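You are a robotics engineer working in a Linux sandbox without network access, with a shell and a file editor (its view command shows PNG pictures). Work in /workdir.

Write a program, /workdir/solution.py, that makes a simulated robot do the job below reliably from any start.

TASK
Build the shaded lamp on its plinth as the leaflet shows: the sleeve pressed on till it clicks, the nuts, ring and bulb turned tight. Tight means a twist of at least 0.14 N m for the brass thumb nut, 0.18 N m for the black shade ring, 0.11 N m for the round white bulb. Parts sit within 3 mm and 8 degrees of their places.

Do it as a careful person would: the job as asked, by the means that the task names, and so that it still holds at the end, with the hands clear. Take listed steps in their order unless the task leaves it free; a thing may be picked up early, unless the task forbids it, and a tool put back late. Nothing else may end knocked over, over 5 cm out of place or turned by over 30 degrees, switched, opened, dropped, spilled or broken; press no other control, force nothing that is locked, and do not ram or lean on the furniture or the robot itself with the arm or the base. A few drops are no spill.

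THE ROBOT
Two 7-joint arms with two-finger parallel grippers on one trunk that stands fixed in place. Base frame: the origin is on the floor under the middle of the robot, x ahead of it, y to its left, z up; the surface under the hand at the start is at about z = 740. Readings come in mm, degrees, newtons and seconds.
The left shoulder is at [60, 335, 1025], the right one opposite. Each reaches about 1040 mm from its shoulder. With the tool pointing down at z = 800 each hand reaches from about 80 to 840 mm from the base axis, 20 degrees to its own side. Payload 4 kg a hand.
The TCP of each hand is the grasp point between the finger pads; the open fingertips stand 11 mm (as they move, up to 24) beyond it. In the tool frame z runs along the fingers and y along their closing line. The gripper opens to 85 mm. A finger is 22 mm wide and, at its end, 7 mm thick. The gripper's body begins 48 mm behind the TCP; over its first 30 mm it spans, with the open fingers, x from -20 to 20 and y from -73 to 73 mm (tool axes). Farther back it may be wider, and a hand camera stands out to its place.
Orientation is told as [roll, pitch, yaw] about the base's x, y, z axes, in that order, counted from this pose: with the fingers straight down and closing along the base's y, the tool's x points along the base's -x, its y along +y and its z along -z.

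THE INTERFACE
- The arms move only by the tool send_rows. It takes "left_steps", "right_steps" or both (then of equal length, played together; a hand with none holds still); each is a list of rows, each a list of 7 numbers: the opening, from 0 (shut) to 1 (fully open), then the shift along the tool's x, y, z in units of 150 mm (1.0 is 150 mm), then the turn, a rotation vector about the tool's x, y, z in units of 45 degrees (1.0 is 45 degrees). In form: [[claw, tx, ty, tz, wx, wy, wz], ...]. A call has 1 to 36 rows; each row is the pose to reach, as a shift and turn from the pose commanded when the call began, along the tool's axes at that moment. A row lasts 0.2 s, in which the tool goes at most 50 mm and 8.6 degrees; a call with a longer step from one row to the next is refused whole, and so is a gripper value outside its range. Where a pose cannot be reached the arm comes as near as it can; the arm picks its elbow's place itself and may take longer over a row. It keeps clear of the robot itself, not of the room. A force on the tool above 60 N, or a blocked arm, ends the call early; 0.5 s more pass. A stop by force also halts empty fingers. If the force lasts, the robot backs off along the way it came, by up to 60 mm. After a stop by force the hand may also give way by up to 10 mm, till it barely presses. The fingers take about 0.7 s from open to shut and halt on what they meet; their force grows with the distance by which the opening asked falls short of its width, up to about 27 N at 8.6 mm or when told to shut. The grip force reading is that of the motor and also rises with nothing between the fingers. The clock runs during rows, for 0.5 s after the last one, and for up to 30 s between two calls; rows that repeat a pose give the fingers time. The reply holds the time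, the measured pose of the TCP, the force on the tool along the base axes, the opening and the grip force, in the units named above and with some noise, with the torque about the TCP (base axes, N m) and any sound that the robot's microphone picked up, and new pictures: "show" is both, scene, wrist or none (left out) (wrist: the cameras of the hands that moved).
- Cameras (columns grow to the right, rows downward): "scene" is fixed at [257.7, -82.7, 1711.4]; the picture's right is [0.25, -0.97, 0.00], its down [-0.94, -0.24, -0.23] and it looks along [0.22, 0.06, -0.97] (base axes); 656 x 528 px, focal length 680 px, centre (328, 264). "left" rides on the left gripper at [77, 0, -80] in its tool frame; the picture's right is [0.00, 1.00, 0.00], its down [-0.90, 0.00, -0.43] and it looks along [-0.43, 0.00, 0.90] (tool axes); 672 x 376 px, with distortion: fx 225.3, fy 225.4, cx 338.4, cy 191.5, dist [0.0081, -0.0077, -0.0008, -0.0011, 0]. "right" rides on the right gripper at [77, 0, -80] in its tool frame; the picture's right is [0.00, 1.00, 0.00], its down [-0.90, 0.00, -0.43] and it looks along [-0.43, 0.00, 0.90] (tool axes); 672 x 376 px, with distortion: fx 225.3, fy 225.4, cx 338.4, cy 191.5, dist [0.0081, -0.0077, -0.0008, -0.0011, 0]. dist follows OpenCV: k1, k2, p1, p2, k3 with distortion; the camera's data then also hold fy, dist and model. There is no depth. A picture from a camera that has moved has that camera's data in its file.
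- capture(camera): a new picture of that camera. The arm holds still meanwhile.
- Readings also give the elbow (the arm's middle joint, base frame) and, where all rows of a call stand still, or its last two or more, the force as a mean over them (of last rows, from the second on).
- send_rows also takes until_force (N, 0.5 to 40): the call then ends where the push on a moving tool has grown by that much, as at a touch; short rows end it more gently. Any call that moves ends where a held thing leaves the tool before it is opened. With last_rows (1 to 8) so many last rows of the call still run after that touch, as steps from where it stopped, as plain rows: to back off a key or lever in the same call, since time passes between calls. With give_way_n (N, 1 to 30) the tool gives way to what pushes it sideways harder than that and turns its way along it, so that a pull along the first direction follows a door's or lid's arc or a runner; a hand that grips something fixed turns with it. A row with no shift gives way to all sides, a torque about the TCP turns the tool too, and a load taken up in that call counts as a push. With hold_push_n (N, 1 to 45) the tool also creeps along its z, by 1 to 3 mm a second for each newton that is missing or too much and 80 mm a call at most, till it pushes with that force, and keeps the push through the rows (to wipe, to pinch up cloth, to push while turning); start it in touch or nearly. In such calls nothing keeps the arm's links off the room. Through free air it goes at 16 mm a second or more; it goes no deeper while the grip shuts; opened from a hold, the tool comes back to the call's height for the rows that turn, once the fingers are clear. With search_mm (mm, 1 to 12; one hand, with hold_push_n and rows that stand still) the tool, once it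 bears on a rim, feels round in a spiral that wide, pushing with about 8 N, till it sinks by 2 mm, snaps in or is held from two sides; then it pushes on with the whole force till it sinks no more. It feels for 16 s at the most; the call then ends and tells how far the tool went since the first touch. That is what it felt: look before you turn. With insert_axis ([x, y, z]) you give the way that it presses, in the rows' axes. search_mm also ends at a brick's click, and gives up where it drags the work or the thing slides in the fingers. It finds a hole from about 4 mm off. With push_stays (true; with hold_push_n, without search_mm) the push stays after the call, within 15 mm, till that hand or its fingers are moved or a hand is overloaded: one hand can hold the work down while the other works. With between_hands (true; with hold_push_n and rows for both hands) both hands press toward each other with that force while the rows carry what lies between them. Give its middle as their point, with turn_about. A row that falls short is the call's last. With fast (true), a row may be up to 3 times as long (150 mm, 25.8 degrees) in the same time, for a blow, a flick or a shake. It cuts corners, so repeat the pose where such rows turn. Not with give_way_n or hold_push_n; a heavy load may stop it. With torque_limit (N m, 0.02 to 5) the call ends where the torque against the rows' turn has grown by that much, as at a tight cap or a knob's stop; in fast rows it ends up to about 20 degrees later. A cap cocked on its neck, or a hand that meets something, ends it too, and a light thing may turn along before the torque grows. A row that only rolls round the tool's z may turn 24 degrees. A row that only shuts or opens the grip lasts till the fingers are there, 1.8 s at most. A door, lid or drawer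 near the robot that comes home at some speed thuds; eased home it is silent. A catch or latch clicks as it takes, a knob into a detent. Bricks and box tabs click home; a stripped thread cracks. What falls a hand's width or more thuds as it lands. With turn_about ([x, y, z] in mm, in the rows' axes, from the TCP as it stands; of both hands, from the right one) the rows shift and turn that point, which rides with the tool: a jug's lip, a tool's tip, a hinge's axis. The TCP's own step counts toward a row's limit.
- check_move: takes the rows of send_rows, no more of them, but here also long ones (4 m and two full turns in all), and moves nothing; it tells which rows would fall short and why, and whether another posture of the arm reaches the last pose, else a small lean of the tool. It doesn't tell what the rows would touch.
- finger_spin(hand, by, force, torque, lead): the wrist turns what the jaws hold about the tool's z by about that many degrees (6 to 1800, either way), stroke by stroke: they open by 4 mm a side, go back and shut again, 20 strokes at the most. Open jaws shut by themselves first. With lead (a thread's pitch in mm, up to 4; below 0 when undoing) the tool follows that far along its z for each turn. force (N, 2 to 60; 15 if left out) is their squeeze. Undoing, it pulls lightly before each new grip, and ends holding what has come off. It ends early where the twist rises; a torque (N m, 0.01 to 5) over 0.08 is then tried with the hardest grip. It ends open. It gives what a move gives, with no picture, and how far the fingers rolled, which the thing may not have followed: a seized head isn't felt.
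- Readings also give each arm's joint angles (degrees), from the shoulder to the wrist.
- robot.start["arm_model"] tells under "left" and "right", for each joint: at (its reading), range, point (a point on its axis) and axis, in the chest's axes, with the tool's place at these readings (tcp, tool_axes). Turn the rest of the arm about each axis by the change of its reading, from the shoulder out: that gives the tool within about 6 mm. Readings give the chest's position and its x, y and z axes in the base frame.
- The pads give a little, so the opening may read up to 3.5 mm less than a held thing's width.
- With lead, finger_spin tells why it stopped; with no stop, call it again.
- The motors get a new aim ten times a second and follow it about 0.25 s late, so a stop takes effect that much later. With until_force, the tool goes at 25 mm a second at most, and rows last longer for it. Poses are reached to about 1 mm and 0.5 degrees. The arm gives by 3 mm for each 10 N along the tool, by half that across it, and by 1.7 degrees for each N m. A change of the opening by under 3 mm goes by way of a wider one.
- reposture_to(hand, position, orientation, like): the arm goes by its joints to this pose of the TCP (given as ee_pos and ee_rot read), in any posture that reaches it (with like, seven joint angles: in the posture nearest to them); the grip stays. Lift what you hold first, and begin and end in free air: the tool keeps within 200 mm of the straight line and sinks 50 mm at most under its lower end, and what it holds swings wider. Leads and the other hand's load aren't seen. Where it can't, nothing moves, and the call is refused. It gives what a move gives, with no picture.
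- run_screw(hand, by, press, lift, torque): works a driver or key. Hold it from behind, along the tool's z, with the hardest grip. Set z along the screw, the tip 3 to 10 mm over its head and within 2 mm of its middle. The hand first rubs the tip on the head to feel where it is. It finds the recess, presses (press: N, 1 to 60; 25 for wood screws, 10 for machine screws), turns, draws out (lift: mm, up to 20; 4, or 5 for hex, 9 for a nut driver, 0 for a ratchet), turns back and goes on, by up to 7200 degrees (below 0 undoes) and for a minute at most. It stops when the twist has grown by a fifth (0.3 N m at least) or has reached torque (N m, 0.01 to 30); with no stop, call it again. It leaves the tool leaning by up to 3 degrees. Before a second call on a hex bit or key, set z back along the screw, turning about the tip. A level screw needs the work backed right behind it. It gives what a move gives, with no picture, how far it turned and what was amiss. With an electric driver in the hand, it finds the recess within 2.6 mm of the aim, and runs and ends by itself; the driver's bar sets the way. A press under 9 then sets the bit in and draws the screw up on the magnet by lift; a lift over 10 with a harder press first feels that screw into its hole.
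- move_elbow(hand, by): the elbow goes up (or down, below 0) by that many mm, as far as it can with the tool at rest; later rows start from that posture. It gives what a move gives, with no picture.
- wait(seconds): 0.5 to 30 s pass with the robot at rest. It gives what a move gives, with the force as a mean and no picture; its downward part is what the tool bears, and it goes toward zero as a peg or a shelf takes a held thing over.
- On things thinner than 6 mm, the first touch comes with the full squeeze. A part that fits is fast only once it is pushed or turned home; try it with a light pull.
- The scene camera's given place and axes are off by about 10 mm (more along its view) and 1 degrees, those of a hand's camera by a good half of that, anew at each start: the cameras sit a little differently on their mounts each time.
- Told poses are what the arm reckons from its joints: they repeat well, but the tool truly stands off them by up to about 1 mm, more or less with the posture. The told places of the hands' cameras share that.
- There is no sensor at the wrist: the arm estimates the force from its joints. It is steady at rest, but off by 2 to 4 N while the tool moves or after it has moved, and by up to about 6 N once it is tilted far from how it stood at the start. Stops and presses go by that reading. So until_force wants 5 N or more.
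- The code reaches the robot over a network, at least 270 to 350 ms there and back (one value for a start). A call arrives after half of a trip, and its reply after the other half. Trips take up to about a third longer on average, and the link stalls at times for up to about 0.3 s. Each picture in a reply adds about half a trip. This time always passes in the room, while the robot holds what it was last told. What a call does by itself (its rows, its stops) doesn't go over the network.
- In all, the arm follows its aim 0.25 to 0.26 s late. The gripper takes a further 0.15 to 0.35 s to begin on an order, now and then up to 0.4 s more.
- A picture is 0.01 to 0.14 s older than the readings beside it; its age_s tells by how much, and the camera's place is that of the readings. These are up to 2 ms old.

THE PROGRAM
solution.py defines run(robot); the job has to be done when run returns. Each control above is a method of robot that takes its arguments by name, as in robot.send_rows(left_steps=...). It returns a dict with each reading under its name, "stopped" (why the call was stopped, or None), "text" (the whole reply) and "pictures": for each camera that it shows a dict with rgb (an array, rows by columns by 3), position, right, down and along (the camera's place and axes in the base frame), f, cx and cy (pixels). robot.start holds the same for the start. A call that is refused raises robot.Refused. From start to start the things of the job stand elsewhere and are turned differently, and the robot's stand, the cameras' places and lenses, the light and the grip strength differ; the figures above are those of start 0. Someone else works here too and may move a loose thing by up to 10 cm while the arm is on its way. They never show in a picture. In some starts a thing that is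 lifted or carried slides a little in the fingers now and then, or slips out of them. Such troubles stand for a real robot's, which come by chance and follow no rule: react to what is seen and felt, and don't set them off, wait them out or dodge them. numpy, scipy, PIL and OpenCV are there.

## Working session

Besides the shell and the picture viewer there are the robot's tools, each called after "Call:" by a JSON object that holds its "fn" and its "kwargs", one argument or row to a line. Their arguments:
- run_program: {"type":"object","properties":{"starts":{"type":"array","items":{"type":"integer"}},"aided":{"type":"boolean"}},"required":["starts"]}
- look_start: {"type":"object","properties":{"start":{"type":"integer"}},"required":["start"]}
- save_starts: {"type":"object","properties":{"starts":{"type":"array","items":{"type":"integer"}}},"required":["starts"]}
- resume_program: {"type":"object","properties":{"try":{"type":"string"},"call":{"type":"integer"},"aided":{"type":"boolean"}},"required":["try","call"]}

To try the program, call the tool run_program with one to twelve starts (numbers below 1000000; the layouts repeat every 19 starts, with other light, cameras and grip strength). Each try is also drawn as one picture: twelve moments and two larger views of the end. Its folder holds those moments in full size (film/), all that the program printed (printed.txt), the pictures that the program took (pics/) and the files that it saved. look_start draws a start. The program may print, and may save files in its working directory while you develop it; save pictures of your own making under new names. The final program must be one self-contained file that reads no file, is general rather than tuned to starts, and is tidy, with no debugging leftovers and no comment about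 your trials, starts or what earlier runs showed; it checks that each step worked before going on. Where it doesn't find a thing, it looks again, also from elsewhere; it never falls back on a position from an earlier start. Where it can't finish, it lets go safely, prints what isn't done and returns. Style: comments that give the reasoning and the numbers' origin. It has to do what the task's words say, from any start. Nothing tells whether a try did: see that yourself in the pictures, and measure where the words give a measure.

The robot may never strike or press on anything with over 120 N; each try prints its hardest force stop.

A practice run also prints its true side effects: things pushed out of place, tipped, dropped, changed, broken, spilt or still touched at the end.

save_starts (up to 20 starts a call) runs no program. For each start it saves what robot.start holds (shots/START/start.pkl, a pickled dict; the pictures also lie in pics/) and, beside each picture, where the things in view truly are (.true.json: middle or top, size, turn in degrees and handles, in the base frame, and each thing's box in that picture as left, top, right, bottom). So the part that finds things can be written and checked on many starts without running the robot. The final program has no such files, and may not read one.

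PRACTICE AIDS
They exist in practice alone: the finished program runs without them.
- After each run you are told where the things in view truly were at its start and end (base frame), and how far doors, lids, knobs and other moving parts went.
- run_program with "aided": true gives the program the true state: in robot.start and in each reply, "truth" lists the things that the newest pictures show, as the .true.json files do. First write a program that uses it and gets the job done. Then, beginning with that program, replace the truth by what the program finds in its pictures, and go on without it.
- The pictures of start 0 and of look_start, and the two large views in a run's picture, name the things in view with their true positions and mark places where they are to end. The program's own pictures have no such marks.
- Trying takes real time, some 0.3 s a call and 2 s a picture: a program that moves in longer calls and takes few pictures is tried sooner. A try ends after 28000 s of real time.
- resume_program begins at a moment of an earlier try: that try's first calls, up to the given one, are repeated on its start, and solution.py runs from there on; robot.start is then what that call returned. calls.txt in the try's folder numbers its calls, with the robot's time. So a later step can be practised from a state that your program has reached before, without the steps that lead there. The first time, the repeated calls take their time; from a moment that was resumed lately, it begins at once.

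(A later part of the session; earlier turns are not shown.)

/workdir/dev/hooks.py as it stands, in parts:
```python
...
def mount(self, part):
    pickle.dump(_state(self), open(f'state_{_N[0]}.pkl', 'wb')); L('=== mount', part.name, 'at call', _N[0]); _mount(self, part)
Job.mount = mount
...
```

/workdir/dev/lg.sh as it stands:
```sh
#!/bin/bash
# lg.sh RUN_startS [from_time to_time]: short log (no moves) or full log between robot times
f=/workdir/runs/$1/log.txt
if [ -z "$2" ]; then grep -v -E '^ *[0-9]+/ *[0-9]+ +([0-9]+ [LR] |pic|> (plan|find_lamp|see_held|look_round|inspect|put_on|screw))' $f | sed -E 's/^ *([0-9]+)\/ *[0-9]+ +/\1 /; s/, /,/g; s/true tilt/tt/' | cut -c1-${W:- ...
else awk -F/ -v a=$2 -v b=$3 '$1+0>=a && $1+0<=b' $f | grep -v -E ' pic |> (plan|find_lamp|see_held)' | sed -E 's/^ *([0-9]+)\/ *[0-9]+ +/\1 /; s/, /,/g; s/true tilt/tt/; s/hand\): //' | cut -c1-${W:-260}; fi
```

Call:
{"fn": "run_program", "kwargs": {
  "starts": [114,116,117,118,121,122,124,126,128,130],
  "aided": true
}}

```text
start 114: the program ran to its end; ended at 1037 s after 538 calls; force stops 0; side effects: none; picture: runs/031_start114/film.png
truly, at the start (base frame, mm): porcelain lamp holder middle [600.0, 183.0, 759.0], turned -74.0 degrees; contact insert middle [500.0, 200.0, 761.0], turned -132.0 degrees; enamel lamp shade middle [581.0, -222.0, 763.0], turned -104.0 degrees; brass thumb nut middle [374.0, 177.0, 746.0], turned 19.0 degrees; brass thumb nut middle [477.0, -153.0, 758.0], turned -45.0 degrees; black holder sleeve middle [431.0, 95.0, 772.0], turned -157.0 degrees; black shade ring middle [440.0, -29.0, 758.0], turned 110.0 degrees; round white bulb middle [462.0, -290.0, 791.0], turned -141.0 degrees; orange pin keeper middle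 [535.0, -363.0, 758.0], turned -90.0 degrees; flat mains blade middle [545.0, -421.0, 766.0], turned -90.0 degrees; green circuit board middle [465.0, -425.0, 766.0], turned -90.0 degrees; lamp plinth middle [575.0, -40.0, 769.0], turned -90.0 degrees; shaded lamp work board middle [525.0, -40.0, 757.0], turned -90.0 degrees; flat mains blade middle [545.0, -459.0, 766.0], turned -90.0 degrees; shaded lamp leaflet middle [781.0, -57.0, 873.0], turned -87.0 degrees; night light back shell middle [541.0, -555.0, 783.0], turned -90.0 degrees
truly, at the end (base frame, mm): porcelain lamp holder middle [575.0, -41.0, 781.0], turned -91.0 degrees; contact insert middle [575.0, -41.0, 789.0], turned -133.0 degrees; enamel lamp shade middle [574.0, -41.0, 816.0], turned -30.0 degrees; black holder sleeve middle [575.0, -41.0, 808.0], turned -143.0 degrees; black shade ring middle [575.0, -41.0, 813.0], turned 117.0 degrees; round white bulb middle [575.0, -41.0, 838.0], turned 38.0 degrees; green circuit board middle [465.0, -425.0, 766.0], turned -90.0 degrees; flat mains blade middle [545.0, -421.0, 766.0], turned -90.0 degrees; flat mains blade middle [545.0, -459.0, 766.0], turned -90.0 degrees; black panda ear middle [424.0, -605.0, 763.0], turned -90.0 degrees; night light back shell middle [541.0, -555.0, 783.0], turned -90.0 degrees; orange pin keeper middle [535.0, -363.0, 758.0], turned -90.0 degrees; night light work board middle [500.0, -555.0, 759.0], turned -90.0 degrees; panda eye middle [478.0, -635.0, 761.0], turned -90.0 degrees; black panda ear middle [424.0, -665.0, 763.0], turned -90.0 degrees; night light leaflet middle [754.0, -555.0, 873.0], turned -90.0 degrees
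The holder is on.
The thumb nut is on.
The thumb nut is on.
The insert is on.
The sleeve is on.
The shade is on.
The shade ring is on.
The bulb is on.
The lamp is built.

start 116: the program ran to its end; ended at 1555 s after 842 calls; force stops 0; side effects: none; picture: runs/031_start116/film.png
truly, at the start (base frame, mm): porcelain lamp holder middle [250.0, -93.0, 758.0], turned -111.0 degrees; contact insert middle [334.0, 138.0, 761.0], turned -99.0 degrees; enamel lamp shade middle [425.0, -285.0, 763.0], turned -90.0 degrees; brass thumb nut middle [332.0, -43.0, 758.0], turned 118.0 degrees; brass thumb nut middle [439.0, 87.0, 758.0], turned -35.0 degrees; black holder sleeve middle [300.0, 55.0, 772.0], turned -100.0 degrees; black shade ring middle [285.0, -208.0, 758.0], turned 57.0 degrees; round white bulb middle [307.0, -305.0, 791.0], turned -90.0 degrees; night light leaflet middle [604.0, -605.0, 873.0], turned -90.0 degrees; flat mains blade middle [395.0, -509.0, 766.0], turned -90.0 degrees; night light back shell middle [391.0, -605.0, 783.0], turned -90.0 degrees; flat mains blade middle [395.0, -471.0, 766.0], turned -90.0 degrees; orange pin keeper middle [385.0, -413.0, 758.0], turned -90.0 degrees; night light work board middle [350.0, -605.0, 759.0], turned -90.0 degrees; shaded lamp leaflet middle [658.0, -61.0, 873.0], turned -90.0 degrees; panda eye middle [328.0, -685.0, 761.0], turned -90.0 degrees
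truly, at the end (base frame, mm): porcelain lamp holder middle [426.0, -90.0, 781.0], turned -91.0 degrees; enamel lamp shade middle [426.0, -90.0, 816.0], turned 108.0 degrees; black holder sleeve middle [426.0, -90.0, 808.0], turned 66.0 degrees; black shade ring middle [426.0, -90.0, 813.0], turned -160.0 degrees; round white bulb middle [426.0, -90.0, 838.0], turned -119.0 degrees; flat mains blade middle [395.0, -471.0, 766.0], turned -90.0 degrees; flat mains blade middle [395.0, -509.0, 766.0], turned -90.0 degrees; orange pin keeper middle [385.0, -413.0, 758.0], turned -90.0 degrees; green circuit board middle [315.0, -475.0, 766.0], turned -90.0 degrees; night light back shell middle [391.0, -605.0, 783.0], turned -90.0 degrees; night light work board middle [350.0, -605.0, 759.0], turned -90.0 degrees; night light leaflet middle [604.0, -605.0, 873.0], turned -90.0 degrees; black panda ear middle [274.0, -655.0, 763.0], turned -90.0 degrees; panda eye middle [328.0, -685.0, 761.0], turned -90.0 degrees
The holder is on.
The thumb nut is not on yet: the thumb nut is not yet tight.
The thumb nut is on.
The thumb nut is not on yet: the thumb nut is not on its seat.
The thumb nut is on.
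The insert is on.
The sleeve is on.
The shade is on.
The shade ring is on.
The bulb is not on yet: the sleeve's catch let go.
The bulb is on.
The lamp is built.

start 117: the program ran to its end; ended at 1338 s after 775 calls; force stops 0; side effects: none; picture: runs/031_start117/film.png
truly, at the start (base frame, mm): porcelain lamp holder middle [581.0, 285.0, 759.0], turned 101.0 degrees; contact insert middle [401.0, 164.0, 761.0], turned 92.0 degrees; enamel lamp shade middle [525.0, -135.0, 763.0], turned -90.0 degrees; brass thumb nut middle [527.0, 159.0, 758.0], turned 38.0 degrees; brass thumb nut middle [410.0, 283.0, 758.0], turned -142.0 degrees; black holder sleeve middle [332.0, 197.0, 766.0], turned 155.0 degrees; black shade ring middle [378.0, 19.0, 758.0], turned -21.0 degrees; round white bulb middle [382.0, 103.0, 791.0], turned -1.0 degrees; orange pin keeper middle [485.0, -263.0, 758.0], turned -90.0 degrees; lamp plinth middle [525.0, 60.0, 769.0], turned -90.0 degrees; flat mains blade middle [495.0, -321.0, 766.0], turned -90.0 degrees; shaded lamp work board middle [475.0, 60.0, 757.0], turned -90.0 degrees; green circuit board middle [415.0, -325.0, 766.0], turned -90.0 degrees; flat mains blade middle [495.0, -359.0, 766.0], turned -90.0 degrees; shaded lamp leaflet middle [748.0, 29.0, 873.0], turned -91.0 degrees
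truly, at the end (base frame, mm): porcelain lamp holder middle [526.0, 60.0, 781.0], turned 89.0 degrees; contact insert middle [526.0, 60.0, 789.0], turned 103.0 degrees; enamel lamp shade middle [525.0, 60.0, 816.0], turned -48.0 degrees; brass thumb nut middle [527.0, 106.0, 786.0], turned -14.0 degrees; brass thumb nut middle [525.0, 14.0, 786.0], turned 179.0 degrees; black holder sleeve middle [526.0, 60.0, 808.0], turned 81.0 degrees; black shade ring middle [526.0, 60.0, 813.0], turned -65.0 degrees; round white bulb middle [526.0, 60.0, 838.0], turned 143.0 degrees; black panda ear middle [374.0, -505.0, 763.0], turned -90.0 degrees; night light back shell middle [491.0, -455.0, 783.0], turned -90.0 degrees; panda eye middle [428.0, -535.0, 761.0], turned -90.0 degrees; flat mains blade middle [495.0, -359.0, 766.0], turned -90.0 degrees; night light work board middle [450.0, -455.0, 759.0], turned -90.0 degrees; green circuit board middle [415.0, -325.0, 766.0], turned -90.0 degrees; black panda ear middle [374.0, -565.0, 763.0], turned -90.0 degrees; flat mains blade middle [495.0, -321.0, 766.0], turned -90.0 degrees
The holder is on.
The thumb nut is on.
The thumb nut is on.
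The insert is on.
The sleeve is on.
The shade is on.
The shade ring is on.
The bulb is not on yet: the sleeve's catch let go.
The bulb is on.
The lamp is built.

start 118: the program ran to its end; ended at 1586 s after 860 calls; force stops 0; side effects: lamp bulb on the floor; picture: runs/031_start118/film.png
truly, at the start (base frame, mm): porcelain lamp holder middle [438.0, 322.0, 759.0], turned -180.0 degrees; contact insert middle [329.0, 37.0, 761.0], turned -88.0 degrees; enamel lamp shade middle [411.0, -116.0, 763.0], turned -170.0 degrees; brass thumb nut middle [297.0, 231.0, 758.0], turned -101.0 degrees; brass thumb nut middle [216.0, 197.0, 750.0], turned 140.0 degrees; black holder sleeve middle [310.0, 299.0, 772.0], turned 20.0 degrees; black shade ring middle [263.0, 46.0, 758.0], turned -84.0 degrees; round white bulb middle [237.0, -47.0, 779.0], turned -15.0 degrees; lamp plinth middle [425.0, 60.0, 769.0], turned -90.0 degrees; shaded lamp leaflet middle [641.0, 59.0, 873.0], turned -85.0 degrees; shaded lamp work board middle [375.0, 60.0, 757.0], turned -90.0 degrees; orange pin keeper middle [385.0, -263.0, 758.0], turned -90.0 degrees; flat mains blade middle [395.0, -321.0, 766.0], turned -90.0 degrees; flat mains blade middle [395.0, -359.0, 766.0], turned -90.0 degrees; green circuit board middle [315.0, -325.0, 766.0], turned -90.0 degrees
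truly, at the end (base frame, mm): porcelain lamp holder middle [425.0, 61.0, 781.0], turned 88.0 degrees; contact insert middle [425.0, 61.0, 789.0], turned -104.0 degrees; enamel lamp shade middle [424.0, 61.0, 816.0], turned -142.0 degrees; brass thumb nut middle [426.0, 107.0, 786.0], turned -34.0 degrees; black holder sleeve middle [425.0, 61.0, 808.0], turned 4.0 degrees; black shade ring middle [425.0, 61.0, 813.0], turned -123.0 degrees; round white bulb middle [135.0, -106.0, 65.0], turned -5.0 degrees; night light back shell middle [391.0, -455.0, 783.0], turned -90.0 degrees; flat mains blade middle [395.0, -359.0, 766.0], turned -90.0 degrees; flat mains blade middle [395.0, -321.0, 766.0], turned -90.0 degrees; night light work board middle [350.0, -455.0, 759.0], turned -90.0 degrees; panda eye middle [328.0, -535.0, 761.0], turned -90.0 degrees; black panda ear middle [274.0, -505.0, 763.0], turned -90.0 degrees; night light leaflet middle [604.0, -455.0, 873.0], turned -90.0 degrees; green circuit board middle [315.0, -325.0, 766.0], turned -90.0 degrees; black panda ear middle [274.0, -565.0, 763.0], turned -90.0 degrees
truly, parts that move: door lever turns from 0 (shut) to 40 (open) degrees: -0 at the start, -0 to -0 on the way, -0 at the end
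The holder is not on yet: the fingers closed to 0.0 mm on the holder.
The holder is on.
The thumb nut is not on yet: the thumb nut is not yet tight.
The thumb nut is on.
The thumb nut is on.
The insert is on.
The sleeve is on.
The shade is on.
The shade ring is on.
The bulb is not on yet: neither hand can get at the bulb.
The bulb is not on yet: neither hand can get at the bulb.
The bulb is not on yet: neither hand can get at the bulb.
Stopped: 3 tries at the bulb failed. Not done: bulb

start 121: the program ran to its end; ended at 783 s after 432 calls; force stops 0; side effects: none; picture: runs/031_start121/film.png
truly, at the start (base frame, mm): porcelain lamp holder middle [513.0, 171.0, 759.0], turned 0.0 degrees; contact insert middle [334.0, 148.0, 749.0], turned -77.0 degrees; enamel lamp shade middle [546.0, -156.0, 763.0], turned -176.0 degrees; brass thumb nut middle [366.0, 279.0, 758.0], turned 17.0 degrees; brass thumb nut middle [607.0, 117.0, 750.0], turned -135.0 degrees; black holder sleeve middle [386.0, 211.0, 772.0], turned -169.0 degrees; black shade ring middle [361.0, -120.0, 758.0], turned 176.0 degrees; round white bulb middle [403.0, 30.0, 791.0], turned -51.0 degrees; orange pin keeper middle [485.0, -263.0, 758.0], turned -90.0 degrees; flat mains blade middle [495.0, -321.0, 766.0], turned -90.0 degrees; flat mains blade middle [495.0, -359.0, 766.0], turned -90.0 degrees; green circuit board middle [415.0, -325.0, 766.0], turned -90.0 degrees; night light back shell middle [491.0, -455.0, 783.0], turned -90.0 degrees; lamp plinth middle [525.0, 60.0, 769.0], turned -90.0 degrees; night light leaflet middle [704.0, -455.0, 873.0], turned -90.0 degrees; shaded lamp work board middle [475.0, 60.0, 757.0], turned -90.0 degrees
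truly, at the end (base frame, mm): porcelain lamp holder middle [526.0, 61.0, 781.0], turned 89.0 degrees; contact insert middle [334.0, 148.0, 749.0], turned -77.0 degrees; enamel lamp shade middle [546.0, -156.0, 763.0], turned -176.0 degrees; brass thumb nut middle [524.0, 14.0, 786.0], turned -52.0 degrees; brass thumb nut middle [633.0, 119.0, 746.0], turned -15.0 degrees; black holder sleeve middle [386.0, 211.0, 772.0], turned -169.0 degrees; black shade ring middle [361.0, -120.0, 758.0], turned 176.0 degrees; round white bulb middle [403.0, 30.0, 791.0], turned -51.0 degrees; black panda ear middle [374.0, -505.0, 763.0], turned -90.0 degrees; night light back shell middle [491.0, -455.0, 783.0], turned -90.0 degrees; panda eye middle [428.0, -535.0, 761.0], turned -90.0 degrees; night light work board middle [450.0, -455.0, 759.0], turned -90.0 degrees; flat mains blade middle [495.0, -359.0, 766.0], turned -90.0 degrees; black panda ear middle [374.0, -565.0, 763.0], turned -90.0 degrees; green circuit board middle [415.0, -325.0, 766.0], turned -90.0 degrees; flat mains blade middle [495.0, -321.0, 766.0], turned -90.0 degrees
The holder is on.
The thumb nut is not on yet: the thumb nut is not yet tight.
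The thumb nut is on.
The thumb nut is not on yet: stopped in row 7 (left hand): the held thing left the tool; the commanded pose is
The thumb nut is not on yet: neither hand can get at the thumb nut.
The thumb nut is not on yet: neither hand can get at the thumb nut.
Stopped: 3 tries at the thumb nut failed. Not done: thumb nut, insert, sleeve, shade, shade ring, bulb

start 122: the program ran to its end; ended at 867 s after 460 calls; force stops 0; side effects: none; picture: runs/031_start122/film.png
truly, at the start (base frame, mm): porcelain lamp holder middle [554.0, 115.0, 759.0], turned 72.0 degrees; contact insert middle [340.0, 229.0, 754.0], turned -95.0 degrees; enamel lamp shade middle [543.0, -196.0, 763.0], turned 92.0 degrees; brass thumb nut middle [333.0, 173.0, 746.0], turned 60.0 degrees; brass thumb nut middle [388.0, 116.0, 758.0], turned 32.0 degrees; black holder sleeve middle [378.0, 39.0, 772.0], turned -68.0 degrees; black shade ring middle [342.0, -288.0, 754.0], turned 178.0 degrees; round white bulb middle [418.0, -53.0, 791.0], turned 85.0 degrees; lamp plinth middle [525.0, -40.0, 769.0], turned -90.0 degrees; shaded lamp leaflet middle [728.0, -18.0, 873.0], turned -89.0 degrees; shaded lamp work board middle [475.0, -40.0, 757.0], turned -90.0 degrees; orange pin keeper middle [485.0, -363.0, 758.0], turned -90.0 degrees; flat mains blade middle [495.0, -421.0, 766.0], turned -90.0 degrees; green circuit board middle [415.0, -425.0, 766.0], turned -90.0 degrees; flat mains blade middle [495.0, -459.0, 766.0], turned -90.0 degrees; night light back shell middle [491.0, -555.0, 783.0], turned -90.0 degrees
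truly, at the end (base frame, mm): porcelain lamp holder middle [526.0, -40.0, 781.0], turned 89.0 degrees; contact insert middle [339.0, 231.0, 754.0], turned -95.0 degrees; enamel lamp shade middle [543.0, -196.0, 763.0], turned 92.0 degrees; brass thumb nut middle [333.0, 173.0, 746.0], turned 60.0 degrees; brass thumb nut middle [524.0, -86.0, 786.0], turned -37.0 degrees; black holder sleeve middle [378.0, 39.0, 772.0], turned -68.0 degrees; black shade ring middle [341.0, -289.0, 754.0], turned 176.0 degrees; round white bulb middle [418.0, -53.0, 791.0], turned 85.0 degrees; green circuit board middle [415.0, -425.0, 766.0], turned -90.0 degrees; flat mains blade middle [495.0, -459.0, 766.0], turned -90.0 degrees; flat mains blade middle [495.0, -421.0, 766.0], turned -90.0 degrees; night light back shell middle [491.0, -555.0, 783.0], turned -90.0 degrees; orange pin keeper middle [485.0, -363.0, 758.0], turned -90.0 degrees; black panda ear middle [374.0, -605.0, 763.0], turned -90.0 degrees; night light work board middle [450.0, -555.0, 759.0], turned -90.0 degrees; panda eye middle [428.0, -635.0, 761.0], turned -90.0 degrees
The holder is on.
The thumb nut is not on yet: the thumb nut is not yet tight.
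The thumb nut is not on yet: the thumb nut is not yet tight.
The thumb nut is not on yet: the thumb nut is not yet tight.
Stopped: 3 tries at the thumb nut failed. Not done: thumb nut, thumb nut, insert, sleeve, shade, shade ring, bulb

start 124: the program ran to its end; ended at 324 s after 161 calls; force stops 0; side effects: none; picture: runs/031_start124/film.png
truly, at the start (base frame, mm): porcelain lamp holder middle [499.0, 209.0, 759.0], turned -45.0 degrees; contact insert middle [392.0, 89.0, 761.0], turned -118.0 degrees; enamel lamp shade middle [750.0, -78.0, 763.0], turned -45.0 degrees; brass thumb nut middle [489.0, 124.0, 758.0], turned 41.0 degrees; brass thumb nut middle [578.0, -164.0, 750.0], turned -92.0 degrees; black holder sleeve middle [488.0, 25.0, 772.0], turned -29.0 degrees; black shade ring middle [571.0, -67.0, 758.0], turned -66.0 degrees; round white bulb middle [619.0, -217.0, 779.0], turned 108.0 degrees; lamp plinth middle [612.0, 60.0, 769.0], turned -45.0 degrees; shaded lamp leaflet middle [769.0, 226.0, 873.0], turned -43.0 degrees; shaded lamp work board middle [576.0, 25.0, 757.0], turned -45.0 degrees
truly, at the end (base frame, mm): porcelain lamp holder middle [612.0, 60.0, 781.0], turned -45.0 degrees; contact insert middle [392.0, 89.0, 761.0], turned -118.0 degrees; enamel lamp shade middle [750.0, -78.0, 763.0], turned -45.0 degrees; brass thumb nut middle [519.0, 30.0, 758.0], turned -105.0 degrees; brass thumb nut middle [578.0, -164.0, 750.0], turned -92.0 degrees; black holder sleeve middle [488.0, 26.0, 772.0], turned -29.0 degrees; black shade ring middle [571.0, -67.0, 758.0], turned -66.0 degrees; round white bulb middle [619.0, -217.0, 779.0], turned 108.0 degrees; door middle [369.0, 864.0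, 999.0], turned to 0.0 degrees (shut 0.0, open 100.0)
truly, parts that move: door turns from 0 (shut) to 100 (open) degrees: 0 at the start, 0 to 0 on the way, 0 at the end
The holder is on.
The thumb nut is not on yet: stopped in row 11 (left hand): the held thing left the tool; the commanded pose i
The thumb nut is not on yet: the fingers closed to 12.1 mm on the thumb nut.
The thumb nut is not on yet: the fingers closed to 0.0 mm on the thumb nut.
Stopped: 3 tries at the thumb nut failed. Not done: thumb nut, thumb nut, insert, sleeve, shade, shade ring, bulb

start 126: the program ran to its end; ended at 1114 s after 570 calls; force stops 0; side effects: none; picture: runs/031_start126/film.png
truly, at the start (base frame, mm): porcelain lamp holder middle [432.0, 262.0, 759.0], turned -95.0 degrees; contact insert middle [279.0, 79.0, 761.0], turned -58.0 degrees; enamel lamp shade middle [425.0, -108.0, 763.0], turned -15.0 degrees; brass thumb nut middle [292.0, 307.0, 758.0], turned -117.0 degrees; brass thumb nut middle [230.0, -13.0, 746.0], turned -172.0 degrees; black holder sleeve middle [233.0, 260.0, 766.0], turned -90.0 degrees; black shade ring middle [310.0, -55.0, 758.0], turned -90.0 degrees; round white bulb middle [235.0, -155.0, 779.0], turned 89.0 degrees; shaded lamp leaflet middle [646.0, 39.0, 873.0], turned -95.0 degrees; lamp plinth middle [425.0, 60.0, 769.0], turned -90.0 degrees; orange pin keeper middle [385.0, -263.0, 758.0], turned -90.0 degrees; shaded lamp work board middle [375.0, 60.0, 757.0], turned -90.0 degrees; flat mains blade middle [395.0, -321.0, 766.0], turned -90.0 degrees; flat mains blade middle [395.0, -359.0, 766.0], turned -90.0 degrees; green circuit board middle [315.0, -325.0, 766.0], turned -90.0 degrees
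truly, at the end (base frame, mm): porcelain lamp holder middle [424.0, 61.0, 781.0], turned -91.0 degrees; contact insert middle [279.0, 79.0, 761.0], turned -58.0 degrees; enamel lamp shade middle [425.0, -107.0, 763.0], turned -15.0 degrees; brass thumb nut middle [425.0, 15.0, 786.0], turned -157.0 degrees; brass thumb nut middle [426.0, 107.0, 786.0], turned -93.0 degrees; black holder sleeve middle [232.0, 260.0, 766.0], turned -90.0 degrees; black shade ring middle [310.0, -54.0, 758.0], turned -90.0 degrees; round white bulb middle [235.0, -155.0, 779.0], turned 89.0 degrees; night light back shell middle [391.0, -455.0, 783.0], turned -90.0 degrees; flat mains blade middle [395.0, -359.0, 766.0], turned -90.0 degrees; flat mains blade middle [395.0, -321.0, 766.0], turned -90.0 degrees; night light work board middle [350.0, -455.0, 759.0], turned -90.0 degrees; panda eye middle [328.0, -535.0, 761.0], turned -90.0 degrees; black panda ear middle [274.0, -505.0, 763.0], turned -90.0 degrees; night light leaflet middle [604.0, -455.0, 873.0], turned -90.0 degrees; green circuit board middle [315.0, -325.0, 766.0], turned -90.0 degrees
The holder is not on yet: stopped in row 8 (left hand): the held thing left the tool; the commanded pose is no
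The holder is on.
The thumb nut is on.
The thumb nut is not on yet: the thumb nut is not yet tight.
The thumb nut is not on yet: the thumb nut is not yet tight.
The thumb nut is not on yet: the thumb nut is not yet tight.
Stopped: 3 tries at the thumb nut failed. Not done: thumb nut, insert, sleeve, shade, shade ring, bulb

start 128: the program ran to its end; ended at 1733 s after 908 calls; force stops 0; side effects: none; picture: runs/031_start128/film.png
truly, at the start (base frame, mm): porcelain lamp holder middle [626.0, 161.0, 759.0], turned 97.0 degrees; contact insert middle [552.0, 89.0, 761.0], turned -116.0 degrees; enamel lamp shade middle [575.0, -235.0, 763.0], turned -90.0 degrees; brass thumb nut middle [420.0, 163.0, 758.0], turned 52.0 degrees; brass thumb nut middle [534.0, 167.0, 758.0], turned 167.0 degrees; black holder sleeve middle [468.0, 104.0, 772.0], turned 77.0 degrees; black shade ring middle [441.0, -40.0, 758.0], turned 75.0 degrees; round white bulb middle [459.0, -133.0, 791.0], turned -97.0 degrees; shaded lamp work board middle [525.0, -40.0, 757.0], turned -90.0 degrees; lamp plinth middle [575.0, -40.0, 769.0], turned -90.0 degrees; orange pin keeper middle [535.0, -363.0, 758.0], turned -90.0 degrees; green circuit board middle [465.0, -425.0, 766.0], turned -90.0 degrees; flat mains blade middle [545.0, -421.0, 766.0], turned -90.0 degrees; flat mains blade middle [545.0, -459.0, 766.0], turned -90.0 degrees
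truly, at the end (base frame, mm): porcelain lamp holder middle [576.0, -39.0, 781.0], turned 89.0 degrees; contact insert middle [553.0, 90.0, 761.0], turned -116.0 degrees; enamel lamp shade middle [576.0, -235.0, 763.0], turned -90.0 degrees; brass thumb nut middle [577.0, 7.0, 786.0], turned 2.0 degrees; brass thumb nut middle [575.0, -85.0, 786.0], turned 104.0 degrees; black holder sleeve middle [469.0, 105.0, 772.0], turned 77.0 degrees; black shade ring middle [442.0, -39.0, 758.0], turned 74.0 degrees; round white bulb middle [460.0, -132.0, 791.0], turned -98.0 degrees; green circuit board middle [465.0, -425.0, 766.0], turned -90.0 degrees; flat mains blade middle [545.0, -421.0, 766.0], turned -90.0 degrees; flat mains blade middle [545.0, -459.0, 766.0], turned -90.0 degrees; black panda ear middle [424.0, -605.0, 763.0], turned -90.0 degrees; night light back shell middle [541.0, -555.0, 783.0], turned -90.0 degrees; orange pin keeper middle [535.0, -363.0, 758.0], turned -90.0 degrees; night light work board middle [500.0, -555.0, 759.0], turned -90.0 degrees; panda eye middle [478.0, -635.0, 761.0], turned -90.0 degrees
The holder is on.
The thumb nut is not on yet: the thumb nut is not yet tight.
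The thumb nut is not on yet: the thumb nut is not yet tight.
The thumb nut is on.
The thumb nut is not on yet: the thumb nut is not yet tight.
The thumb nut is not on yet: the thumb nut is not yet tight.
The thumb nut is not on yet: the thumb nut is not yet tight.
Stopped: 3 tries at the thumb nut failed. Not done: thumb nut, insert, sleeve, shade, shade ring, bulb

start 130: the program ran to its end; ended at 1813 s after 999 calls; force stops 0; side effects: none; picture: runs/031_start130/film.png
truly, at the start (base frame, mm): porcelain lamp holder middle [507.0, 197.0, 759.0], turned 103.0 degrees; contact insert middle [389.0, 251.0, 761.0], turned 153.0 degrees; enamel lamp shade middle [525.0, -185.0, 763.0], turned -90.0 degrees; brass thumb nut middle [341.0, 117.0, 748.0], turned 42.0 degrees; brass thumb nut middle [615.0, 274.0, 746.0], turned 77.0 degrees; black holder sleeve middle [372.0, 1.0, 772.0], turned -144.0 degrees; black shade ring middle [379.0, -124.0, 758.0], turned 52.0 degrees; round white bulb middle [407.0, -205.0, 791.0], turned -90.0 degrees; orange pin keeper middle [485.0, -313.0, 758.0], turned -90.0 degrees; flat mains blade middle [495.0, -371.0, 766.0], turned -90.0 degrees; green circuit board middle [415.0, -375.0, 766.0], turned -90.0 degrees; lamp plinth middle [525.0, 10.0, 769.0], turned -90.0 degrees; shaded lamp work board middle [475.0, 10.0, 757.0], turned -90.0 degrees; flat mains blade middle [495.0, -409.0, 766.0], turned -90.0 degrees; shaded lamp leaflet middle [722.0, 6.0, 873.0], turned -92.0 degrees; night light back shell middle [491.0, -505.0, 783.0], turned -90.0 degrees
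truly, at the end (base frame, mm): porcelain lamp holder middle [525.0, 12.0, 781.0], turned 89.0 degrees; contact insert middle [524.0, 12.0, 789.0], turned 146.0 degrees; enamel lamp shade middle [525.0, 12.0, 816.0], turned 132.0 degrees; brass thumb nut middle [526.0, 57.0, 786.0], turned -57.0 degrees; brass thumb nut middle [524.0, -35.0, 786.0], turned 94.0 degrees; black holder sleeve middle [525.0, 12.0, 808.0], turned 48.0 degrees; black shade ring middle [525.0, 12.0, 813.0], turned -166.0 degrees; round white bulb middle [525.0, 12.0, 838.0], turned 89.0 degrees; green circuit board middle [415.0, -375.0, 766.0], turned -90.0 degrees; night light back shell middle [491.0, -505.0, 783.0], turned -90.0 degrees; flat mains blade middle [495.0, -409.0, 766.0], turned -90.0 degrees; black panda ear middle [374.0, -555.0, 763.0], turned -90.0 degrees; flat mains blade middle [495.0, -371.0, 766.0], turned -90.0 degrees; night light work board middle [450.0, -505.0, 759.0], turned -90.0 degrees; panda eye middle [428.0, -585.0, 761.0], turned -90.0 degrees; orange pin keeper middle [485.0, -313.0, 758.0], turned -90.0 degrees
The holder is on.
The thumb nut is on.
The thumb nut is not on yet: the thumb nut is not yet tight.
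The thumb nut is on.
The insert is not on yet: the fingers closed to 0.0 mm on the insert.
The insert is on.
The sleeve is on.
The shade is not on yet: stopped in row 12 (left hand): the held thing left the tool; the commanded pose is no
The shade is on.
The shade ring is not on yet: the sleeve's catch let go.
The shade ring is on.
The bulb is on.
The lamp is built.
```

```bash
cd /workdir; for s in 114 116 117 118 121 122 126 128 130; do echo "== $s $(tail -1 runs/031_start$s/log.txt | cut -c1-10)"; grep -E 'PROOF|=== mount|< screw' runs/031_start$s/log.txt | sed -E 's/^ *[0-9]+\/ *[0-9]+ +//; s/PROOF //; s/ True//; s/ False//; s/=== mount /\n/; s/ at call.*/:/; s/< screw tight/|/' | tr '\n' ' ' | sed 's/  thumb/\n thumb/g; s/  shade ring/\n ring/g; s/  bulb/\n bulb/g' | cut -c1-170; echo; done
```

```text
== 114 1037/1633 
 holder:
 thumb nut: 0.25 | left -0.1
 thumb nut: -0.04 0.04 -0.03 0.05 0.19 | left -0.5  insert:  sleeve:  shade:
 ring: -0.06 0.34 | left 0.0
 bulb: 0.3 | left -0.7 

== 116 1555/2569 
 holder:
 thumb nut: -0.24 0.12 0.06 0.11 0.06 -0.09 0.02 0.13 0.12 0.14 -0.05 0.03 0.07 0.12 -0.13 0.18 -0.05 0.16 0.02 0.05 0.03 0.17 -0.03 | left -0.8
 thumb nut: 0.14 0.1 0.12 0.12 -0.07 0.37 | left -1.2
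 thumb nut:
 thumb nut: 0.08 0.19 | left -0.1  insert:  sleeve:  shade:
 ring: -0.04 0.14 0.25 | left -0.0
 bulb: | left 6.0
 bulb: -0.03 0.25 | left -1.9 

== 117 1337/2241 
 holder:
 thumb nut: 0.04 -0.03 0.14 0.03 -0.04 0.12 0.11 0.12 0.24 | left -0.3
 thumb nut: -0.12 0.12 0.11 0.13 0.03 -0.07 0.17 -0.08 0.17 0.13 0.05 0.05 -0.09 -0.04 0.02 0.1 0.04 0.15 0.17 -0.01 0.0 0.23 | left -0.8  insert:  sleeve:  shade:
 ring: 0.29 | left -0.3
 bulb: | left -0.6
 bulb: 0.11 0.1 0.09 0.36 | left -1.2 

== 118 1586/2868 
 holder:  holder:
 thumb nut: 0.04 -0.01 -0.1 -0.04 0.03 0.16 0.06 0.09 0.06 0.0 0.12 0.04 0.07 0.08 -0.13 0.09 | left -1.2
 thumb nut: 0.05 0.11 -0.01 -0.04 -0.04 0.08 0.05 -0.07 0.0 0.09 0.14 0.06 0.01 0.06 0.1 0.15 -0.06 -0.01 0.09 -0.12 0.13 0.02 0.02 0.08 -0.01 0.04 0.1 0.0 0.24 | left -2
 thumb nut: -0.02 0.04 -0.01 -0.01 -0.08 0.32 | left -0.4  insert:  sleeve:  shade:
 ring: 0.24 | left -0.1
 bulb:
 bulb:
 bulb: 

== 121  783/1519 
 holder:
 thumb nut: 0.08 0.05 0.1 0.04 0.08 -0.04 0.16 0.08 0.06 0.06 0.02 -0.14 0.17 0.06 0.01 0.13 0.05 0.11 0.02 0.0 0.16 -0.05 -0.04 | left -0.7
 thumb nut: 0.11 0.07 0.15 0.06 0.21 | left -1.2
 thumb nut:
 thumb nut:
 thumb nut: 

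== 122  866/1637 
 holder:
 thumb nut: 0.0 -0.04 0.09 -0.06 0.14 0.09 0.05 0.07 -0.04 0.07 -0.04 0.13 0.03 0.03 0.09 0.04 | left -1.2
 thumb nut: -0.03 0.04 0.02 -0.05 -0.03 -0.02 -0.07 0.09 0.02 | left -2.0
 thumb nut: 0.0 0.06 0.0 0.01 0.02 0.03 -0.02 0.04 | left -1.5 

== 126 1114/1960 
 holder:  holder:
 thumb nut: 0.01 0.15 0.07 0.05 0.08 -0.04 0.12 0.09 0.06 0.1 0.16 0.04 0.2 | left -0.6
 thumb nut: 0.0 -0.09 0.06 0.05 -0.02 -0.02 0.04 | left -1.3
 thumb nut: -0.05 -0.08 0.02 -0.02 0.08 -0.02 0.04 | left -2.7
 thumb nut: -0.12 -0.04 0.01 -0.09 -0.01 -0.03 | left -3.9 

== 128 1733/3203 
 holder:
 thumb nut: 0.0 0.12 0.14 0.11 0.1 0.03 0.05 0.11 0.06 0.05 0.1 0.12 0.09 0.05 | left -1.2
 thumb nut: 0.07 0.06 0.01 0.03 0.02 0.07 0.07 -0.07 0.09 -0.05 0.13 -0.08 0.09 0.03 0.13 0.0 -0.01 0.07 0.06 | left -2.5
 thumb nut: 0.08 0.16 0.03 0.12 0.06 0.15 -0.01 0.08 0.12 0.14 0.05 0.12 0.12 0.23 | left -2.8
 thumb nut: 0.03 0.04 0.13 0.02 0.1 0.08 0.09 0.03 0.13 0.07 0.17 0.04 | left -1.3
 thumb nut: 0.06 0.0 0.13 0.04 0.02 0.16 0.11 | left -2.7
 thumb nut: 0.14 0.07 0.1 -0.04 -0.03 0.09 -0.03 | left -2.6 

== 130 1813/3027 
 holder:
 thumb nut: -0.03 0.06 0.14 0.19 | left -0.5
 thumb nut: 0.0 0.14 0.04 0.03 0.15 0.1 -0.04 0.01 0.06 0.1 0.1 0.13 0.17 0.02 0.16 0.07 0.17 0.12 0.17 0.0 0.02 0.07 | left -0.9
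 thumb nut: 0.1 -0.01 0.15 0.17 0.09 0.06 0.06 0.14 0.06 0.1 0.08 0.11 0.26 | left -1.4  insert:  insert:  sleeve:  shade:  shade:
 ring: | left 5.6
 ring: -0.05 0.02 0.33 | left -1.4
 bulb: 0.26 | left -0.7 
```

```bash
cd /workdir; grep -n -E '> screw' runs/031_start122/log.txt; W=170 dev/lg.sh 031_start122 255 420 | head -75
```

```text
135: 161/ 311  > screw thumb nut
358: 531/1037  > screw thumb nut
479: 706/1344  > screw thumb nut
256 126 R 26  [524.7,-85.4,810.2] [0.2,-0.2,-13.7] F [1.0,0.4,-2.0] Tz -0.08 w 29.0 0.0 j [56,109]  
257 127 R 1  [524.4,-85.6,809.7] [0.2,-0.1,-13.7] F [1.0,0.1,-1.2] Tz -0.02 w 22.4 0.4 j [56,109]  
259 128 R 1  [524.3,-85.7,809.8] [0.2,-0.1,-13.7] F [1.2,-0.3,-1.3] Tz 0.0 w 21.4 7.8 j [56,109]  
265 129 R 25  [524.3,-85.8,809.3] [-0.1,-0.2,46.0] F [1.1,0.7,-0.1] Tz 0.07 w 21.4 7.9 j [54,-135]  
266 130 R 1  [524.3,-85.8,809.3] [-0.1,-0.2,46.1] F [1.4,1.0,-0.3] Tz 0.05 w 29.0 0.1 j [54,-135]  
272 131 R 25  [524.2,-85.1,810.2] [-0.1,0.0,-13.3] F [-0.5,0.3,-1.3] Tz -0.02 w 29.0 0.1 j [56,110]  
273 132 R 1  [524.4,-85.3,809.2] [-0.2,0.0,-13.5] F [0.5,0.2,-0.6] Tz 0.05 w 22.4 0.1 j [56,110]  
275 133 R 1  [524.3,-85.6,809.2] [-0.2,0.0,-13.5] F [0.1,-0.3,-1.0] Tz -0.05 w 21.4 7.9 j [56,110]  
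281 134 R 25  [524.2,-85.6,808.9] [0.1,-0.1,46.4] F [0.4,-2.5,-0.5] Tz -0.15 w 20.5 3.1 j [54,-135]  
282 135 R 1  [524.2,-85.6,809.0] [0.2,-0.1,46.5] F [0.3,-2.2,-0.6] Tz -0.15 w 29.0 0.0 j [54,-135]  
288 136 R 25  [525.4,-85.8,808.6] [0.0,-0.1,-14.2] F [0.8,-0.7,-0.3] Tz -0.12 w 29.0 0.0 j [56,109]  
289 137 R 1  [525.0,-85.7,808.6] [-0.1,-0.1,-14.2] F [0.1,-0.9,-1.1] Tz -0.16 w 22.1 4.9 j [56,109]  
291 138 R 1  [525.0,-85.7,808.6] [-0.1,-0.1,-14.2] F [0.4,-0.7,-1.2] Tz -0.15 w 22.1 16.6 j [56,109]  
297 139 R 23  [524.4,-85.9,808.5] [-0.2,-0.1,-104.1] F [-1.6,-0.2,-0.5] Tz -0.18 w 22.1 16.4 j [50,35]  
298 140 R 3  [524.5,-85.9,808.5] [-0.3,-0.1,-117.0] F [-2.7,-0.2,-1.7] Tz 0.04 w 22.1 16.4 j [49,25]  
300 141 R wait  [524.6,-86.0,808.5] [-0.3,-0.2,-117.0] F [-2.7,-0.4,-1.7] Tz -0.01 w 22.1 16.7 j [49,25]  
301 142 R 1  [524.6,-85.0,808.2] [0.0,0.0,-117.4] F [-0.6,-0.5,-1.3] Tz -0.02 w 29.0 0.1 j [49,24]  
302 143 R wait  [524.6,-85.1,808.3] [0.0,0.0,-117.4] F [-0.7,-0.6,-1.3] Tz -0.01 w 29.0 0.1 j [49,24]  
302 PROOF 0.0 False
303 144 R 1  [524.6,-85.1,808.3] [0.0,-0.1,-117.4] F [-0.8,-0.5,-1.3] Tz -0.02 w 29.0 0.1 j [49,24]  
305 145 R 1  [524.5,-86.3,808.2] [0.0,-0.1,-117.4] F [-0.9,-0.2,-0.9] Tz -0.04 w 22.1 5.4 j [49,24]  
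306 146 R 1  [524.5,-85.9,808.3] [0.0,-0.1,-117.4] F [-0.4,-1.9,-0.8] Tz 0.01 w 22.1 16.9 j [49,24]  
309 147 R 23  [524.3,-85.6,808.4] [0.0,-0.1,-133.3] F [1.5,-0.9,-0.8] Tz -0.01 w 22.1 16.7 j [49,11] row 5 (right the torque grew by the amount asked; cmd is now the meas
310 148 R 3  [524.3,-85.6,808.3] [-0.2,-0.1,-146.2] F [0.7,0.1,-0.3] Tz -0.08 w 22.1 16.7 j [48,1]  
311 149 R wait  [524.3,-85.6,808.3] [-0.2,-0.1,-146.2] F [0.8,0.5,-0.2] Tz -0.13 w 22.1 16.9 j [48,1]  
313 150 R 1  [524.3,-85.6,808.3] [-0.2,-0.1,-146.2] F [0.8,0.2,-0.3] Tz -0.09 w 29.0 0.1 j [48,1]  
314 151 R wait  [524.3,-85.6,808.3] [-0.2,-0.1,-146.2] F [0.9,0.2,-0.3] Tz -0.09 w 29.0 0.0 j [48,1]  
314 PROOF -0.04 False
315 152 R 1  [524.3,-85.6,808.3] [-0.2,-0.1,-146.2] F [0.7,0.2,-0.5] Tz -0.09 w 29.0 0.1 j [48,1]  
317 153 R 1  [524.3,-85.6,808.3] [-0.2,-0.1,-146.2] F [0.6,0.0,-0.6] Tz -0.09 w 22.1 5.3 j [48,1]  
318 154 R 1  [524.3,-85.6,808.3] [-0.2,-0.1,-146.2] F [0.5,0.1,-0.5] Tz -0.1 w 22.1 16.4 j [48,1]  
320 155 R 23  [524.3,-85.5,808.4] [0.1,0.0,-170.9] F [0.7,-0.5,-1.5] Tz -0.01 w 20.5 12.2 j [48,-19] row 8 (right the torque grew by the amount asked; cmd is now the meas
322 156 R 3  [524.1,-85.7,808.3] [-0.1,0.0,176.2] F [0.3,0.4,-1.8] Tz 0.14 w 21.4 15.8 j [48,-29]  
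323 157 R wait  [524.1,-85.7,808.3] [-0.1,-0.1,176.1] F [-0.1,0.4,-1.5] Tz 0.06 w 21.4 15.5 j [48,-29]  
325 158 R 1  [524.2,-85.7,808.3] [-0.1,-0.1,176.1] F [-0.2,0.5,-1.8] Tz -0.04 w 28.7 0.1 j [48,-29]  
326 159 R wait  [524.1,-85.7,808.3] [-0.1,-0.1,176.1] F [-0.1,0.6,-1.9] Tz -0.03 w 28.7 0.0 j [48,-29]  
326 PROOF 0.09 False
327 160 R 1  [524.1,-85.7,808.3] [-0.1,-0.1,176.1] F [-0.2,0.7,-2.0] Tz -0.03 w 28.7 0.1 j [48,-29]  
328 161 R 1  [524.1,-85.7,808.3] [-0.1,-0.1,176.2] F [-0.3,0.7,-1.5] Tz -0.01 w 21.4 8.2 j [48,-29]  
330 162 R 1  [524.1,-85.7,808.3] [-0.1,-0.1,176.2] F [-0.2,0.6,-1.5] Tz 0.01 w 21.4 21.0 j [48,-29]  
331 163 R 23  [524.0,-85.7,808.3] [-0.1,-0.1,174.9] F [-0.3,0.1,-1.3] Tz -0.01 w 21.4 20.3 j [48,-30] row 2 (right the torque grew by the amount asked; cmd is now the mea
332 164 R 3  [524.6,-86.0,808.3] [-0.2,-0.1,162.0] F [0.2,-1.6,-1.1] Tz -0.05 w 22.1 22.1 j [48,-40]  
334 165 R wait  [524.6,-86.0,808.3] [-0.2,-0.1,162.0] F [0.3,-1.8,-0.7] Tz -0.09 w 22.1 22.2 j [48,-40]  
335 166 R 1  [524.6,-86.0,808.3] [-0.2,-0.1,161.5] F [0.4,-1.5,-1.7] Tz -0.05 w 29.0 0.0 j [48,-41]  
336 167 R wait  [524.6,-86.0,808.3] [-0.2,-0.1,161.5] F [0.4,-1.4,-1.9] Tz -0.03 w 29.0 0.0 j [48,-41]  
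336 PROOF -0.06 False
337 168 R 1  [524.6,-86.0,808.3] [-0.2,-0.1,161.5] F [0.4,-1.4,-1.8] Tz -0.05 w 29.0 0.0 j [48,-41]  
339 169 R 1  [524.9,-85.9,809.1] [-0.2,-0.1,161.5] F [0.5,-1.7,-2.0] Tz -0.03 w 22.1 8.9 j [48,-41]  
340 170 R 1  [524.9,-85.9,809.1] [-0.2,-0.1,161.5] F [0.0,-1.8,0.5] Tz -0.06 w 22.1 20.8 j [48,-41]  
343 171 R 23  [524.0,-85.6,809.0] [0.1,-0.1,138.5] F [-0.9,-0.2,1.5] Tz -0.08 w 20.5 16.1 j [49,-59] row 8 (right the torque grew by the amount asked; cmd is now the meas
344 172 R 3  [524.2,-86.1,808.9] [0.0,-0.1,125.6] F [-0.9,-0.9,0.1] Tz 0.23 w 21.4 19.3 j [49,-70]  
345 173 R wait  [524.2,-86.1,808.9] [0.0,-0.1,125.5] F [-0.6,-1.2,-0.6] Tz 0.2 w 21.4 19.2 j [49,-70]  
347 174 R 1  [524.2,-86.1,809.0] [0.0,-0.1,125.5] F [-0.9,-0.9,-1.3] Tz 0.06 w 28.7 0.0 j [49,-70]  
348 175 R wait  [524.2,-86.1,809.0] [0.0,-0.1,125.5] F [-1.0,-0.7,-1.2] Tz 0.06 w 28.7 0.2 j [49,-70]  
348 PROOF 0.14 False
353 176 R 19  [523.8,-85.5,809.1] [0.1,0.0,-7.0] F [-0.2,-1.2,-1.6] Tz 0.01 w 28.7 0.0 j [56,115]  
354 177 R 1  [525.3,-86.1,808.9] [0.1,0.0,-7.3] F [0.3,-0.1,-1.8] Tz 0.02 w 28.7 0.1 j [56,115]  
355 178 R 1  [525.1,-85.9,808.8] [0.1,0.0,-7.2] F [0.4,-0.1,-1.7] Tz 0.09 w 21.1 10.3 j [56,115]  
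356 179 R 1  [525.1,-85.9,808.8] [0.1,0.0,-7.2] F [0.5,-0.2,-1.4] Tz 0.06 w 21.1 20.7 j [56,115]  
362 180 R 23  [523.9,-85.9,808.5] [-0.2,-0.1,-96.9] F [-2.1,0.6,-2.1] Tz 0.05 w 20.8 20.0 j [50,41]  
364 181 R 3  [523.8,-85.7,808.4] [0.1,0.0,-110.2] F [-1.7,0.6,-0.2] Tz 0.15 w 22.1 22.9 j [49,30]  
365 182 R wait  [523.9,-85.7,808.4] [0.1,0.0,-110.2] F [-1.8,0.3,0.1] Tz 0.12 w 22.1 22.7 j [49,30]  
367 183 R 1  [525.0,-86.0,808.6] [0.1,0.0,-110.3] F [-0.1,0.6,0.8] Tz -0.03 w 28.7 0.1 j [49,30]  
368 184 R wait  [524.9,-85.9,808.6] [0.1,0.0,-110.2] F [-0.2,0.3,0.6] Tz 0.03 w 28.7 0.1 j [49,30]  
368 PROOF 0.09 False
369 185 R 1  [524.7,-85.9,808.6] [0.0,-0.1,-110.2] F [-0.3,0.2,0.5] Tz -0.01 w 22.1 14.1 j [49,30]  
371 186 R 1  [524.7,-85.9,808.7] [0.0,-0.1,-110.2] F [0.0,0.3,0.6] Tz -0.03 w 22.1 28.8 j [49,30]  
377 187 R 23  [524.9,-85.9,808.5] [0.0,0.1,175.4] F [-1.1,-0.3,-1.1] Tz -0.07 w 20.5 19.3 j [48,-30] row 21 (right the torque grew by the amount asked; cmd is now the mea
379 188 R 3  [525.5,-86.4,808.5] [-0.2,0.1,162.2] F [-0.6,-1.4,-2.4] Tz -0.08 w 21.4 22.2 j [48,-40]  
380 189 R wait  [525.5,-86.4,808.5] [-0.1,0.1,162.2] F [-0.2,-1.8,-2.0] Tz -0.12 w 21.4 22.5 j [48,-40]  
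382 190 R 1  [525.4,-86.2,808.5] [-0.2,0.1,162.2] F [-0.7,-1.1,-1.7] Tz -0.18 w 28.7 0.0 j [48,-40]  
383 191 R wait  [525.4,-86.2,808.5] [-0.1,0.1,162.2] F [-0.9,-1.1,-1.7] Tz -0.17 w 28.7 0.2 j [48,-40]  
383 PROOF 0.05 False
384 192 R 1  [524.4,-86.2,808.6] [-0.1,0.1,162.2] F [-0.9,-1.1,-1.6] Tz -0.16 w 28.7 0.0 j [48,-40]  
385 193 R 1  [524.6,-86.1,808.9] [-0.1,0.0,162.2] F [-0.9,-0.6,-1.8] Tz -0.18 w 21.4 14.7 j [48,-40]  
```

```bash
cd /workdir; grep -l -i crack runs/*/log.txt runs/*/printed.txt 2>/dev/null; grep -h -i -E 'spin' runs/00[45]*/printed.txt runs/019*/log.txt | cut -c1-420 | head -14; grep -h -i spin runs/00[45]*/calls.txt | cut -c1-200 | head
```

```text
finger_spin t124 [574.7, 6.7, 805.6] [-0.5, -0.4, 85.3] F [0.2, 0.3, 0.6] Tz -0.04 w 31.7 ff 0.1 j7 53.3  ['fingers rolled: 720.0', 'strokes: 6']
finger_spin t186 [575.4, 6.8, 805.4] [0.3, -0.8, -35.4] F [-1.2, -0.2, -0.1] Tz -0.01 w 31.7 ff 0.0 j7 158.4  ['fingers rolled: 840.0', 'strokes: 6']
finger_spin t276 [576.0, -84.9, 810.1] [0.8, 0.0, 88.6] F [-1.1, 0.5, 0.3] Tz -0.06 w 31.7 ff 0.1 j7 47.2  ['fingers rolled: 720.0', 'strokes: 6']
finger_spin t338 [574.4, -85.7, 809.2] [0.4, 0.4, -31.2] F [0.5, -0.2, 0.1] Tz 0.06 w 31.7 ff 0.1 j7 157.3  ['fingers rolled: 840.0', 'strokes: 6']
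finger_spin t155/362 [575.1, 6.2, 805.3] [0.2, -0.1, -1.1] F [0.4, 2.0, -0.1] Tz -0.06 w 31.3 ff 0.0 j7 122.5 the twist at the wrist rose to the torque asked for ['fingers rolled: 2.0', 'strokes: 2']
 654/ 897 spin {'by': 360, 'force': 6, 'lead': 2.6}
 677/ 954    4 L finger_spin  [575.1, -39.8, 841.8] [0.3, -0.1, 51.3] F [0.2, 1.0, -0.3] Tz -0.01 w 68.5 0.0 j [36, 55, 2, 57, -1, 68, 94]  ['heard: pop', 'fingers rolled: 360.0', 'strokes: 3']
 688/ 976 spin {'by': 360, 'force': 6, 'lead': 2.6}
 717/1026    12 L finger_spin  [575.3, -39.2, 840.8] [0.3, -0.7, 114.3] F [-0.6, -0.1, -0.3] Tz 0.01 w 54.0 26.5 j [37, 55, 4, 56, -3, 69, 32] it has come off its thread and is still held ['heard: pop', 'fingers rolled: 297.0', 'strokes: 3']
 728/1048 spin {'by': 600, 'force': 6, 'lead': 2.6, 'torque': 0.22}
 775/1149    20 L finger_spin  [576.1, -39.1, 843.0] [0.6, -1.3, 54.1] F [-0.3, 1.5, -0.2] Tz 0.05 w 68.5 0.0 j [28, 57, -20, 56, 18, 71, 80]  ['fingers rolled: 600.0', 'strokes: 5']
 786/1170 spin {'by': -330, 'force': 15, 'lead': -2.6}
 791/1181    28 L finger_spin  [576.0, -39.6, 843.2] [0.0, -1.1, 95.3] F [0.5, 0.8, -0.1] Tz 0.04 w 54.0 26.2 j [32, 56, -11, 56, 10, 70, 43] it has come off its thread and is still held ['heard: pop', 'fingers rolled: -41.0', 'strokes: 1']
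 804/1204 spin {'by': -330, 'force': 15, 'lead': -2.6}
26 124.2 s finger_spin
28 186.0 s finger_spin
41 275.6 s finger_spin
43 338.4 s finger_spin
52 155.0 s finger_spin
```

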